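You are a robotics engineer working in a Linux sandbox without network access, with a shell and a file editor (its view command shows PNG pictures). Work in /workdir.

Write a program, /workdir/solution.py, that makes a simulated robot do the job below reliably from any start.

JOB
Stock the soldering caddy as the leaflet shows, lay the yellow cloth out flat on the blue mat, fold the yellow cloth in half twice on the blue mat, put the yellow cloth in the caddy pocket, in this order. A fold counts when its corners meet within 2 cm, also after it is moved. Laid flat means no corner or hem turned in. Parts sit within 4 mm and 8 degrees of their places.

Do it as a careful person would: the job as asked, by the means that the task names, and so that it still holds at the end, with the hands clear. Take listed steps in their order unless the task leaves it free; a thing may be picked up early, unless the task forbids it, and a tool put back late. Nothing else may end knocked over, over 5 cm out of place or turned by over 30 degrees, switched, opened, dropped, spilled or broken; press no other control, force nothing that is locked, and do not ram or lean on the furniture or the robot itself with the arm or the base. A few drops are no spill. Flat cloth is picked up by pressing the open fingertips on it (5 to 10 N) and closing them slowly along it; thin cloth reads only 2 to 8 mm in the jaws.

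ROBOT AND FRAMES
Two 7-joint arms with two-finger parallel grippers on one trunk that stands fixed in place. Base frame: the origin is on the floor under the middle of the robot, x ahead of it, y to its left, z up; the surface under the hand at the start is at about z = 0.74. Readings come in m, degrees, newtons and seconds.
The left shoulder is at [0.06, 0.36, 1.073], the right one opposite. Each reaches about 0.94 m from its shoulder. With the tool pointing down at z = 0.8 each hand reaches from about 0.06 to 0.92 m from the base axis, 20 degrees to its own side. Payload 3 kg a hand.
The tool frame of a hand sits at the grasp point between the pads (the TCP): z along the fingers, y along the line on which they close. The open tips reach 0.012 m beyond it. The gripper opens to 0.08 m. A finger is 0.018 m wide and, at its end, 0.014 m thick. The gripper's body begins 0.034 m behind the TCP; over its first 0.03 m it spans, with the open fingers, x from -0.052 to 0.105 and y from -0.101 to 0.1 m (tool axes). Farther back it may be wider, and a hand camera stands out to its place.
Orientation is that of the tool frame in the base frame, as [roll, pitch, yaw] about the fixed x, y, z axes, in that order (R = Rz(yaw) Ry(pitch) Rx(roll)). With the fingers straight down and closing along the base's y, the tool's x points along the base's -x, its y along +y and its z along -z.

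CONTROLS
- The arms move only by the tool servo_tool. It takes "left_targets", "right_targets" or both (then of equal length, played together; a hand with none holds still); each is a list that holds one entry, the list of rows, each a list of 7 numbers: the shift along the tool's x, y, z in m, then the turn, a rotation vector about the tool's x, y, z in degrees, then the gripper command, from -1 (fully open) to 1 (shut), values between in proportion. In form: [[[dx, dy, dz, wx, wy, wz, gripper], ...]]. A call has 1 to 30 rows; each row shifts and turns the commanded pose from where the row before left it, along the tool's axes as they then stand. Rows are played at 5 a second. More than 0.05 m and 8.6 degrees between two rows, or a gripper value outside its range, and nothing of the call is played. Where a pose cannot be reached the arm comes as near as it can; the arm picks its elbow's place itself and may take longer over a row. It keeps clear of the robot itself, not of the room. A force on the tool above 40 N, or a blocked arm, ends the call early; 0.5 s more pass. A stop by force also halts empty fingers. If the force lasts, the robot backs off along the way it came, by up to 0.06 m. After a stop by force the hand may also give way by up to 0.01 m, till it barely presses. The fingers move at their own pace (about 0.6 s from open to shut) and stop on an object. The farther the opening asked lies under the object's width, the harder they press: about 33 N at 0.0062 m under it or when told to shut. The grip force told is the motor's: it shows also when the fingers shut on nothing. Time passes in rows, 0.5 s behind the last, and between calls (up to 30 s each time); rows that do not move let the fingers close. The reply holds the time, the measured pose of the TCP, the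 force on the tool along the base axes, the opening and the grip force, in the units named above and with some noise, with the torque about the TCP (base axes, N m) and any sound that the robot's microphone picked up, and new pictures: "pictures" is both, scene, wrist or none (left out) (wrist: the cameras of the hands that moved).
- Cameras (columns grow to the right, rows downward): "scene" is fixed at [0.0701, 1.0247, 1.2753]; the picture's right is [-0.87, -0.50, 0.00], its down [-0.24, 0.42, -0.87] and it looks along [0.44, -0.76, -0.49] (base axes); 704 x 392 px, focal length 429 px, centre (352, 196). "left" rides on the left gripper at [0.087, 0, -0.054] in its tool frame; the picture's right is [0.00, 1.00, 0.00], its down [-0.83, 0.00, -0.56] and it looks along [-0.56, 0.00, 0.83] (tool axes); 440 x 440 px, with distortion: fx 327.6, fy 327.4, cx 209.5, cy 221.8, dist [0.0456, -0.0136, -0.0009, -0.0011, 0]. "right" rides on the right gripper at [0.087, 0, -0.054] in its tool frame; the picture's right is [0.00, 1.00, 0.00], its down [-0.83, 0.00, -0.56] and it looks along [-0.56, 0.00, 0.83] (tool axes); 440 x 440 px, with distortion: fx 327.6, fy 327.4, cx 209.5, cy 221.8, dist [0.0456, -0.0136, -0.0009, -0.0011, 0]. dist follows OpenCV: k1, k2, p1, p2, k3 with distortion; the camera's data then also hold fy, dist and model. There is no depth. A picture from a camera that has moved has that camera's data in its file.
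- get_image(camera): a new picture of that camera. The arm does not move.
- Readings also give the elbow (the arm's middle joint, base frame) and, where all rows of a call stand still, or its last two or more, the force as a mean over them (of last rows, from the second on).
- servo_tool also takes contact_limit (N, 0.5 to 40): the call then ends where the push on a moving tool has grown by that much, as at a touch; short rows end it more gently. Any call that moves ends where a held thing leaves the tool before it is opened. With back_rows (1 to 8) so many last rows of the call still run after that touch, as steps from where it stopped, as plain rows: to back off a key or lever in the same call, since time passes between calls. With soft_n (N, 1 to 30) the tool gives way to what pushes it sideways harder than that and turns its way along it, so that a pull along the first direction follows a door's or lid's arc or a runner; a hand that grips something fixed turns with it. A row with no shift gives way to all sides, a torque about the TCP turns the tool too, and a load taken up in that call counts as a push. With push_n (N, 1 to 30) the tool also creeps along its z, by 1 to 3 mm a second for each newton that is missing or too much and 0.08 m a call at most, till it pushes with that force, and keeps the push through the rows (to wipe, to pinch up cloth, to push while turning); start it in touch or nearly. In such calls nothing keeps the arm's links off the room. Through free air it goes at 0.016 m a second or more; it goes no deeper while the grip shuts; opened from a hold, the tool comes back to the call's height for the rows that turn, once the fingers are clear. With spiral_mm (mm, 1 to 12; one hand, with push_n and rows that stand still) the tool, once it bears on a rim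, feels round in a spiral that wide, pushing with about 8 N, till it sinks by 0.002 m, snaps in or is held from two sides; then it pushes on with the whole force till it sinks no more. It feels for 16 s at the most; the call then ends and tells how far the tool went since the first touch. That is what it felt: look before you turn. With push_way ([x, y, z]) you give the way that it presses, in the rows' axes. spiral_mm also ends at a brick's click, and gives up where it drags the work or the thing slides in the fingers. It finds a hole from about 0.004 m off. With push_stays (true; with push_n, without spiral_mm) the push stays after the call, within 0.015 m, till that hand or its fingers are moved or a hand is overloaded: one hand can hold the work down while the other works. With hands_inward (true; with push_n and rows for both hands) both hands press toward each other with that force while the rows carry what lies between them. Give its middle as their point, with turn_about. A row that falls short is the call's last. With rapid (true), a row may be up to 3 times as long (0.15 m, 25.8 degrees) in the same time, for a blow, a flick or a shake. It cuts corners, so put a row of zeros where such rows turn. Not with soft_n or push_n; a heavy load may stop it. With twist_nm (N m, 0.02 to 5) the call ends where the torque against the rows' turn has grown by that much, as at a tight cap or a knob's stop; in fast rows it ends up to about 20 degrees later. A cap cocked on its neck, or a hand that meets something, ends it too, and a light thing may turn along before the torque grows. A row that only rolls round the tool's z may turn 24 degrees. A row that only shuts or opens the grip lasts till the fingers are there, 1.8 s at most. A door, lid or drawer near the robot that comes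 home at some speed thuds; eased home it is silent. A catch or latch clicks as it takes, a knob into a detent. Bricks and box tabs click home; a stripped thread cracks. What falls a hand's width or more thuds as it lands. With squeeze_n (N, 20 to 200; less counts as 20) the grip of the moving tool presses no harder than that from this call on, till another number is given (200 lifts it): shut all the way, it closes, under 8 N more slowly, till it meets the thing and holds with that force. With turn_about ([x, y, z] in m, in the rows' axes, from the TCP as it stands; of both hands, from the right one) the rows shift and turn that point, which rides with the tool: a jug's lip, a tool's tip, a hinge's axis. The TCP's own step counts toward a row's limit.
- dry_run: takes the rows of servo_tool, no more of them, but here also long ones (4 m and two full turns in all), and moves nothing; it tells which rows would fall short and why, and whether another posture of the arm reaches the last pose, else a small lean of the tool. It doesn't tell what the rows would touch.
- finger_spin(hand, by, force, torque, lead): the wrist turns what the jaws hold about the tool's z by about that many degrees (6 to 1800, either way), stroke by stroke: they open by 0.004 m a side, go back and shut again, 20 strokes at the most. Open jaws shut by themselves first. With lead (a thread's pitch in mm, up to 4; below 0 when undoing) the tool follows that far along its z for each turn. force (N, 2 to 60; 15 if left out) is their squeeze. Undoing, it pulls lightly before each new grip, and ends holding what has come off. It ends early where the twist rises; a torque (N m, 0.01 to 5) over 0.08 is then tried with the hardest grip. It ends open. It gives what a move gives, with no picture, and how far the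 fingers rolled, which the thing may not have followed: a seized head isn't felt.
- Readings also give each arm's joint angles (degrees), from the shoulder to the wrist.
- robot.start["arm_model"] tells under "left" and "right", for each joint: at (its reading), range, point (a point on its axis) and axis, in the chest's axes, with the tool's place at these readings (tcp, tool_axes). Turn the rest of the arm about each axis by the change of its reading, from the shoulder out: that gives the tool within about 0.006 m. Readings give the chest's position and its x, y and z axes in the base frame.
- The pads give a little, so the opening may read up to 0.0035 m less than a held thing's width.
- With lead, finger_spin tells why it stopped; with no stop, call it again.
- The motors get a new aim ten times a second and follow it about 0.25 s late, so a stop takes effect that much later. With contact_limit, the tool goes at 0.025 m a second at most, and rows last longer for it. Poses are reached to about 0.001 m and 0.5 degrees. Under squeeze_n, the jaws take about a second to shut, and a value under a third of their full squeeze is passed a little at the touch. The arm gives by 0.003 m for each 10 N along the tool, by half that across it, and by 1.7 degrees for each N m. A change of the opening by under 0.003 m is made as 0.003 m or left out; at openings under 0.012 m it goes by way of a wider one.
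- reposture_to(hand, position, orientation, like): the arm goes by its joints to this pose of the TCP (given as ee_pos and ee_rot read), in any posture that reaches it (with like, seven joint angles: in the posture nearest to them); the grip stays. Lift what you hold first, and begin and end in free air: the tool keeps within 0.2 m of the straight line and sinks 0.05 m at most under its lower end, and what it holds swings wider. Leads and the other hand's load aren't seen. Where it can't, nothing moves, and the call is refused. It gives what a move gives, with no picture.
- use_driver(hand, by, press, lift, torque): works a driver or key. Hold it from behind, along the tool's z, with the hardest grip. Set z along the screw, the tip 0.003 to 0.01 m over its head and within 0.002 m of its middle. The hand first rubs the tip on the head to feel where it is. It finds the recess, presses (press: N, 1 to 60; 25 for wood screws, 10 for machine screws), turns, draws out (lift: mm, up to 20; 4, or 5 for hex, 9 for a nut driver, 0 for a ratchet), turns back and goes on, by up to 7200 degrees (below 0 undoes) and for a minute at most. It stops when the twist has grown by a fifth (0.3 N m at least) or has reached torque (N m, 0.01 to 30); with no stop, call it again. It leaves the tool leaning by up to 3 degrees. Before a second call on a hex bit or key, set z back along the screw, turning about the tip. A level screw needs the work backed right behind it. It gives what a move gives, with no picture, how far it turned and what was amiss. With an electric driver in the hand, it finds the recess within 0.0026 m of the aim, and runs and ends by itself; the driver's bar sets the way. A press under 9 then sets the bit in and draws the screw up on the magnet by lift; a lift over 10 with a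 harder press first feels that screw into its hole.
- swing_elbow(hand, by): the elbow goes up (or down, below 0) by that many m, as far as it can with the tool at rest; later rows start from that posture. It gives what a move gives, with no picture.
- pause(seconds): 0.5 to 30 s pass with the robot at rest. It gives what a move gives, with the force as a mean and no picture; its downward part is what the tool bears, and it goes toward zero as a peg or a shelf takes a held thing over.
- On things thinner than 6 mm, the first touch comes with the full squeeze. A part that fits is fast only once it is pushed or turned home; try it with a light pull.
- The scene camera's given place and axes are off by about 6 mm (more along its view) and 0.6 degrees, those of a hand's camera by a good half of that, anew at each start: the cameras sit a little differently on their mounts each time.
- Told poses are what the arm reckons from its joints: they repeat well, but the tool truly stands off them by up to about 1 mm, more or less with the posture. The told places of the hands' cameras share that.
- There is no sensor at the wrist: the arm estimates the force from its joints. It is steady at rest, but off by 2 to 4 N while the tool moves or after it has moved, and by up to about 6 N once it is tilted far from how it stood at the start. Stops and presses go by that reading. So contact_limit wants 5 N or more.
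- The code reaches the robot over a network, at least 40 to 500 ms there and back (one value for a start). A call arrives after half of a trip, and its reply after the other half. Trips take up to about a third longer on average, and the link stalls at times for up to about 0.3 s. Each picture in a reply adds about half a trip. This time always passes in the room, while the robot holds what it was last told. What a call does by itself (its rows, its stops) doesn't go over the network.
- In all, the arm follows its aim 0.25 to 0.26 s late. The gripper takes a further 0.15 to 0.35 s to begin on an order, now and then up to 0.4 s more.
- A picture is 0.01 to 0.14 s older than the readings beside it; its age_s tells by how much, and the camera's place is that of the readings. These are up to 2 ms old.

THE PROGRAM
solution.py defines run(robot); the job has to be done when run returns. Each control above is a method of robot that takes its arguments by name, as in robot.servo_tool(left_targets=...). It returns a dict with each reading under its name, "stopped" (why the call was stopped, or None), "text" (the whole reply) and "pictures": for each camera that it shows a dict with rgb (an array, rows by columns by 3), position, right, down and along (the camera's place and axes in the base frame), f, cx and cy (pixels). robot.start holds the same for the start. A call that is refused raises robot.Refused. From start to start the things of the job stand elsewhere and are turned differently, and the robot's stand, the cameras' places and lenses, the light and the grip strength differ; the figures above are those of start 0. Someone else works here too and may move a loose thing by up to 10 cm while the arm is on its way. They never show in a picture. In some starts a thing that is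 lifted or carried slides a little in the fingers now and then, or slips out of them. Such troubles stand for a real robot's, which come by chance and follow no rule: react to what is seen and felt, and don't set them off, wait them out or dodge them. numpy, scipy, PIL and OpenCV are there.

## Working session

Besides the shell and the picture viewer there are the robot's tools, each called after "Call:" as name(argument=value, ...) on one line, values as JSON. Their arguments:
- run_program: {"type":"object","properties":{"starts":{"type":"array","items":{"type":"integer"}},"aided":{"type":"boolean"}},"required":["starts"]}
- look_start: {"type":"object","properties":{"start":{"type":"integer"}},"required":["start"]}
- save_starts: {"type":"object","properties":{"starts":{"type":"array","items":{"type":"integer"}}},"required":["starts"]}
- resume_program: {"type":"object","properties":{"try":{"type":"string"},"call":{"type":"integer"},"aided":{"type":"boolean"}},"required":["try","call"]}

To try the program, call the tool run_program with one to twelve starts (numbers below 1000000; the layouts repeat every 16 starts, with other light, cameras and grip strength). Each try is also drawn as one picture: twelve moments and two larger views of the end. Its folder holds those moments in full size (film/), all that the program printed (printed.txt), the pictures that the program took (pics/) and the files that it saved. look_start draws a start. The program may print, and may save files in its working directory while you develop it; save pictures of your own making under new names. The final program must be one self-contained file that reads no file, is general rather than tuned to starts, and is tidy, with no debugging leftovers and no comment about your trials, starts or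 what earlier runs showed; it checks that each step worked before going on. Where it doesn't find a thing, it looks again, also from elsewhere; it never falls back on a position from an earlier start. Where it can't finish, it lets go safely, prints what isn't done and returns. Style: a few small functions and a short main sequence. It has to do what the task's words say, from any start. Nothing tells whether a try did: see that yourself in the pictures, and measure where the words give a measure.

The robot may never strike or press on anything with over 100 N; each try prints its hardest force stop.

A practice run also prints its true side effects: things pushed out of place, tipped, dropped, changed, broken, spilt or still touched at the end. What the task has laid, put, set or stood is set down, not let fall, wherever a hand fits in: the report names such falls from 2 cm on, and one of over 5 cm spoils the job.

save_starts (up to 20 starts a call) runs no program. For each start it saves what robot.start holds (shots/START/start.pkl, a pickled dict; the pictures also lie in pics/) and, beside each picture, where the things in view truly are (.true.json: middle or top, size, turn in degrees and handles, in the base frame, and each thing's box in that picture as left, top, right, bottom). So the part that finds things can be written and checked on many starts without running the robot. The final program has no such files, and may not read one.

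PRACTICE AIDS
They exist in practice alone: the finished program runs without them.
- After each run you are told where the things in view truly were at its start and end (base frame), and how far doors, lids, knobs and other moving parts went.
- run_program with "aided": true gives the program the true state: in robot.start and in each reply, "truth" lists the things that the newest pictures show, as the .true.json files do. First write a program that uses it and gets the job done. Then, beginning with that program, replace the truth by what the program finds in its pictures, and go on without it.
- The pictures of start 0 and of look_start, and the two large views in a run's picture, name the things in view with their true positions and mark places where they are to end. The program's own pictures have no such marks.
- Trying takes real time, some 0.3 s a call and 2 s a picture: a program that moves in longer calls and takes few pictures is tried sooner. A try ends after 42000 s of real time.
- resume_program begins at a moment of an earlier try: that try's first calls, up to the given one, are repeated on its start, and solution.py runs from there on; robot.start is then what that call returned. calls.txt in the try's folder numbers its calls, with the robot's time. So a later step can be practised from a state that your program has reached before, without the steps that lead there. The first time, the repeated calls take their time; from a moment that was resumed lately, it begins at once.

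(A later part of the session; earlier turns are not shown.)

View /workdir/runs/062_start913/film.png

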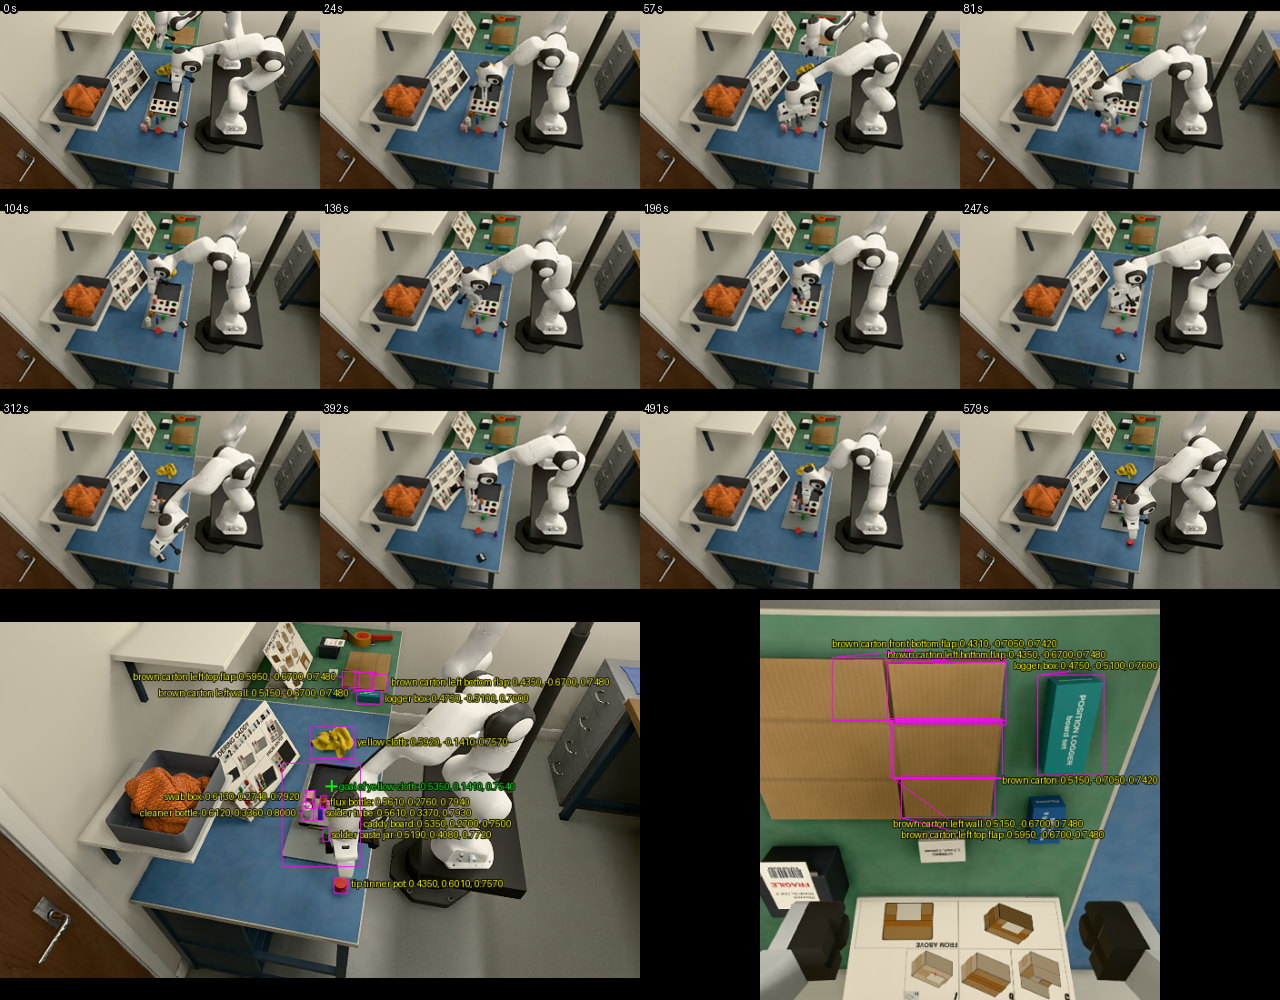

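```bash
cd /workdir; cmp solution.py final_v4.py && echo "solution = final_v4"; timeout 40 python3 -c "
import runpy; g=runpy.run_path('solution.py'); print('loads', callable(g['run']))"; grep -nE "open\(|_time\.|truth|CUT|imwrite|pickle|np\.load|log\(" solution.py | head; tail -25 solution.py; ls runs/062_start913/pics/*left.png | tail -6; python3 - <<'E'
import glob
from PIL import Image
f=sorted(glob.glob('runs/062_start913/pics/*left.png'))[-6:]
W=Image.new('RGB',(1320,880))
for i,p in enumerate(f): W.paste(Image.open(p),(440*(i%3),440*(i//3)))
W.save('last062.png')
E
```

```text
solution = final_v4
loads True
538:    return np.stack([(r - b) / total, 0.6 * (2 * g - r - b) / total, 0.13 * np.log(total)], -1)
673:        return np.nan_to_num(np.log(shades[:2].sum(0) / shades[2:].sum(0))).mean() * max(abs(unit(eye)[1]) - 0.2, 0) / 3
    if leeway(rig) > 0.002:
        print("Perhaps not done: for lack of time the cloth was checked loosely; its corners may be over 2 cm apart.")


# ---------------------------------------------------------------- the job

def clear_hands(rig):
    """Sets down whatever the hands still hold, and takes them up."""
    holding = [hand for hand in HANDS if rig.opening[hand] < 0.015 and rig.width(hand) > EMPTY]
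    if holding:
        rig.move({hand: [(above(rig.pose(hand)[0], 0.025), None)] for hand in holding}, 0.05, contact_limit=7)
        rig.play({hand: [(*rig.pose(hand), rig.width(hand) + 0.02)] * 3 for hand in holding})
    rig.lift(HANDS, CRUISE)


def run(robot):
    rig, undone = Rig(robot), ["stocking the caddy", "laying out, folding and stowing the cloth"]
    try:
        bench = meet_bench(rig)
        stock(rig, bench)
        undone.pop(0)
        stow_cloth(rig, bench)
    except (Unfinished, robot.Refused) as why:
        print("Not done: %s (%s)." % ("; ".join(undone), why))
        clear_hands(rig)
runs/062_start913/pics/262_left.png
runs/062_start913/pics/271_left.png
runs/062_start913/pics/280_left.png
runs/062_start913/pics/286_left.png
runs/062_start913/pics/290_left.png
runs/062_start913/pics/297_left.png
```

View /workdir/last062.png

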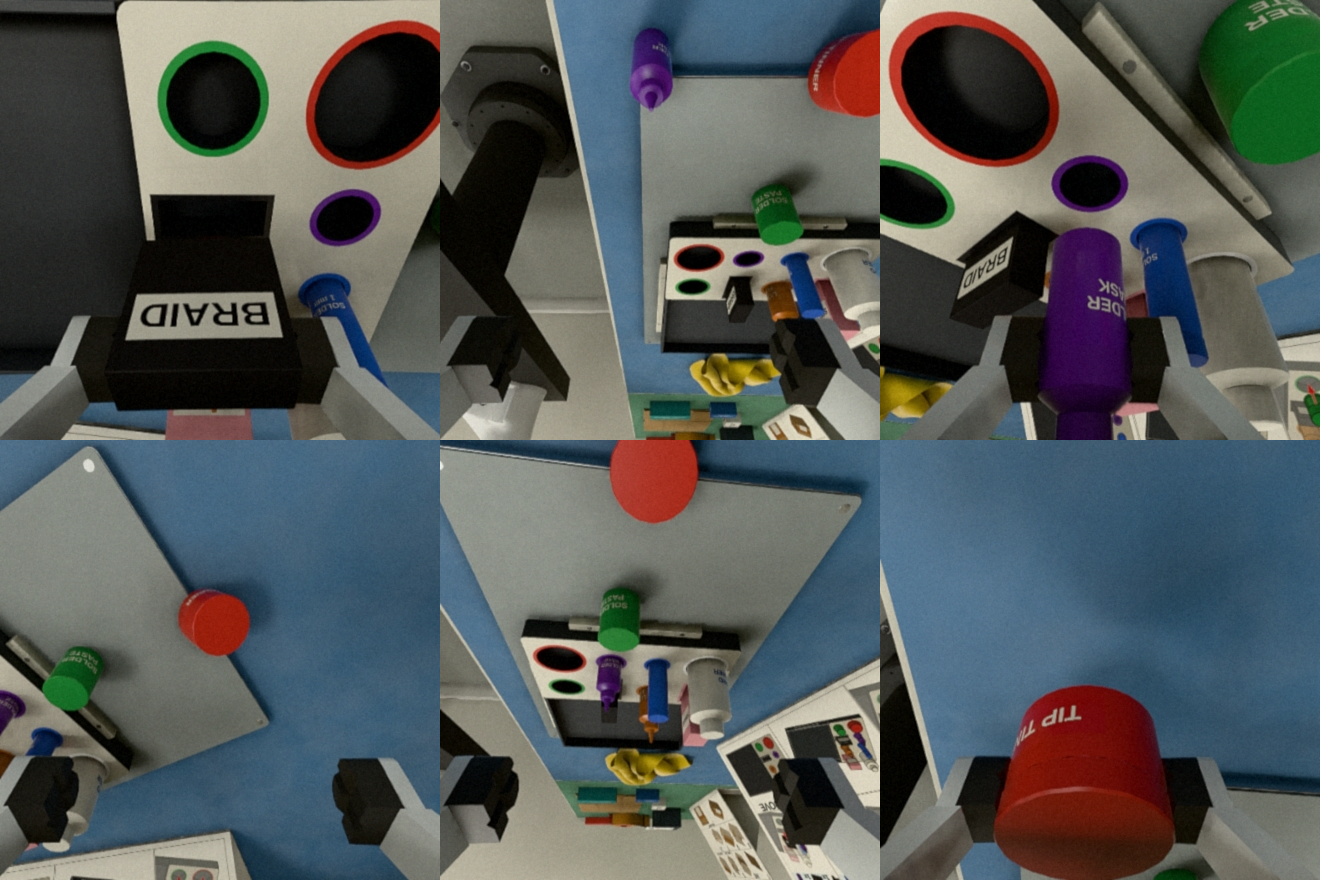

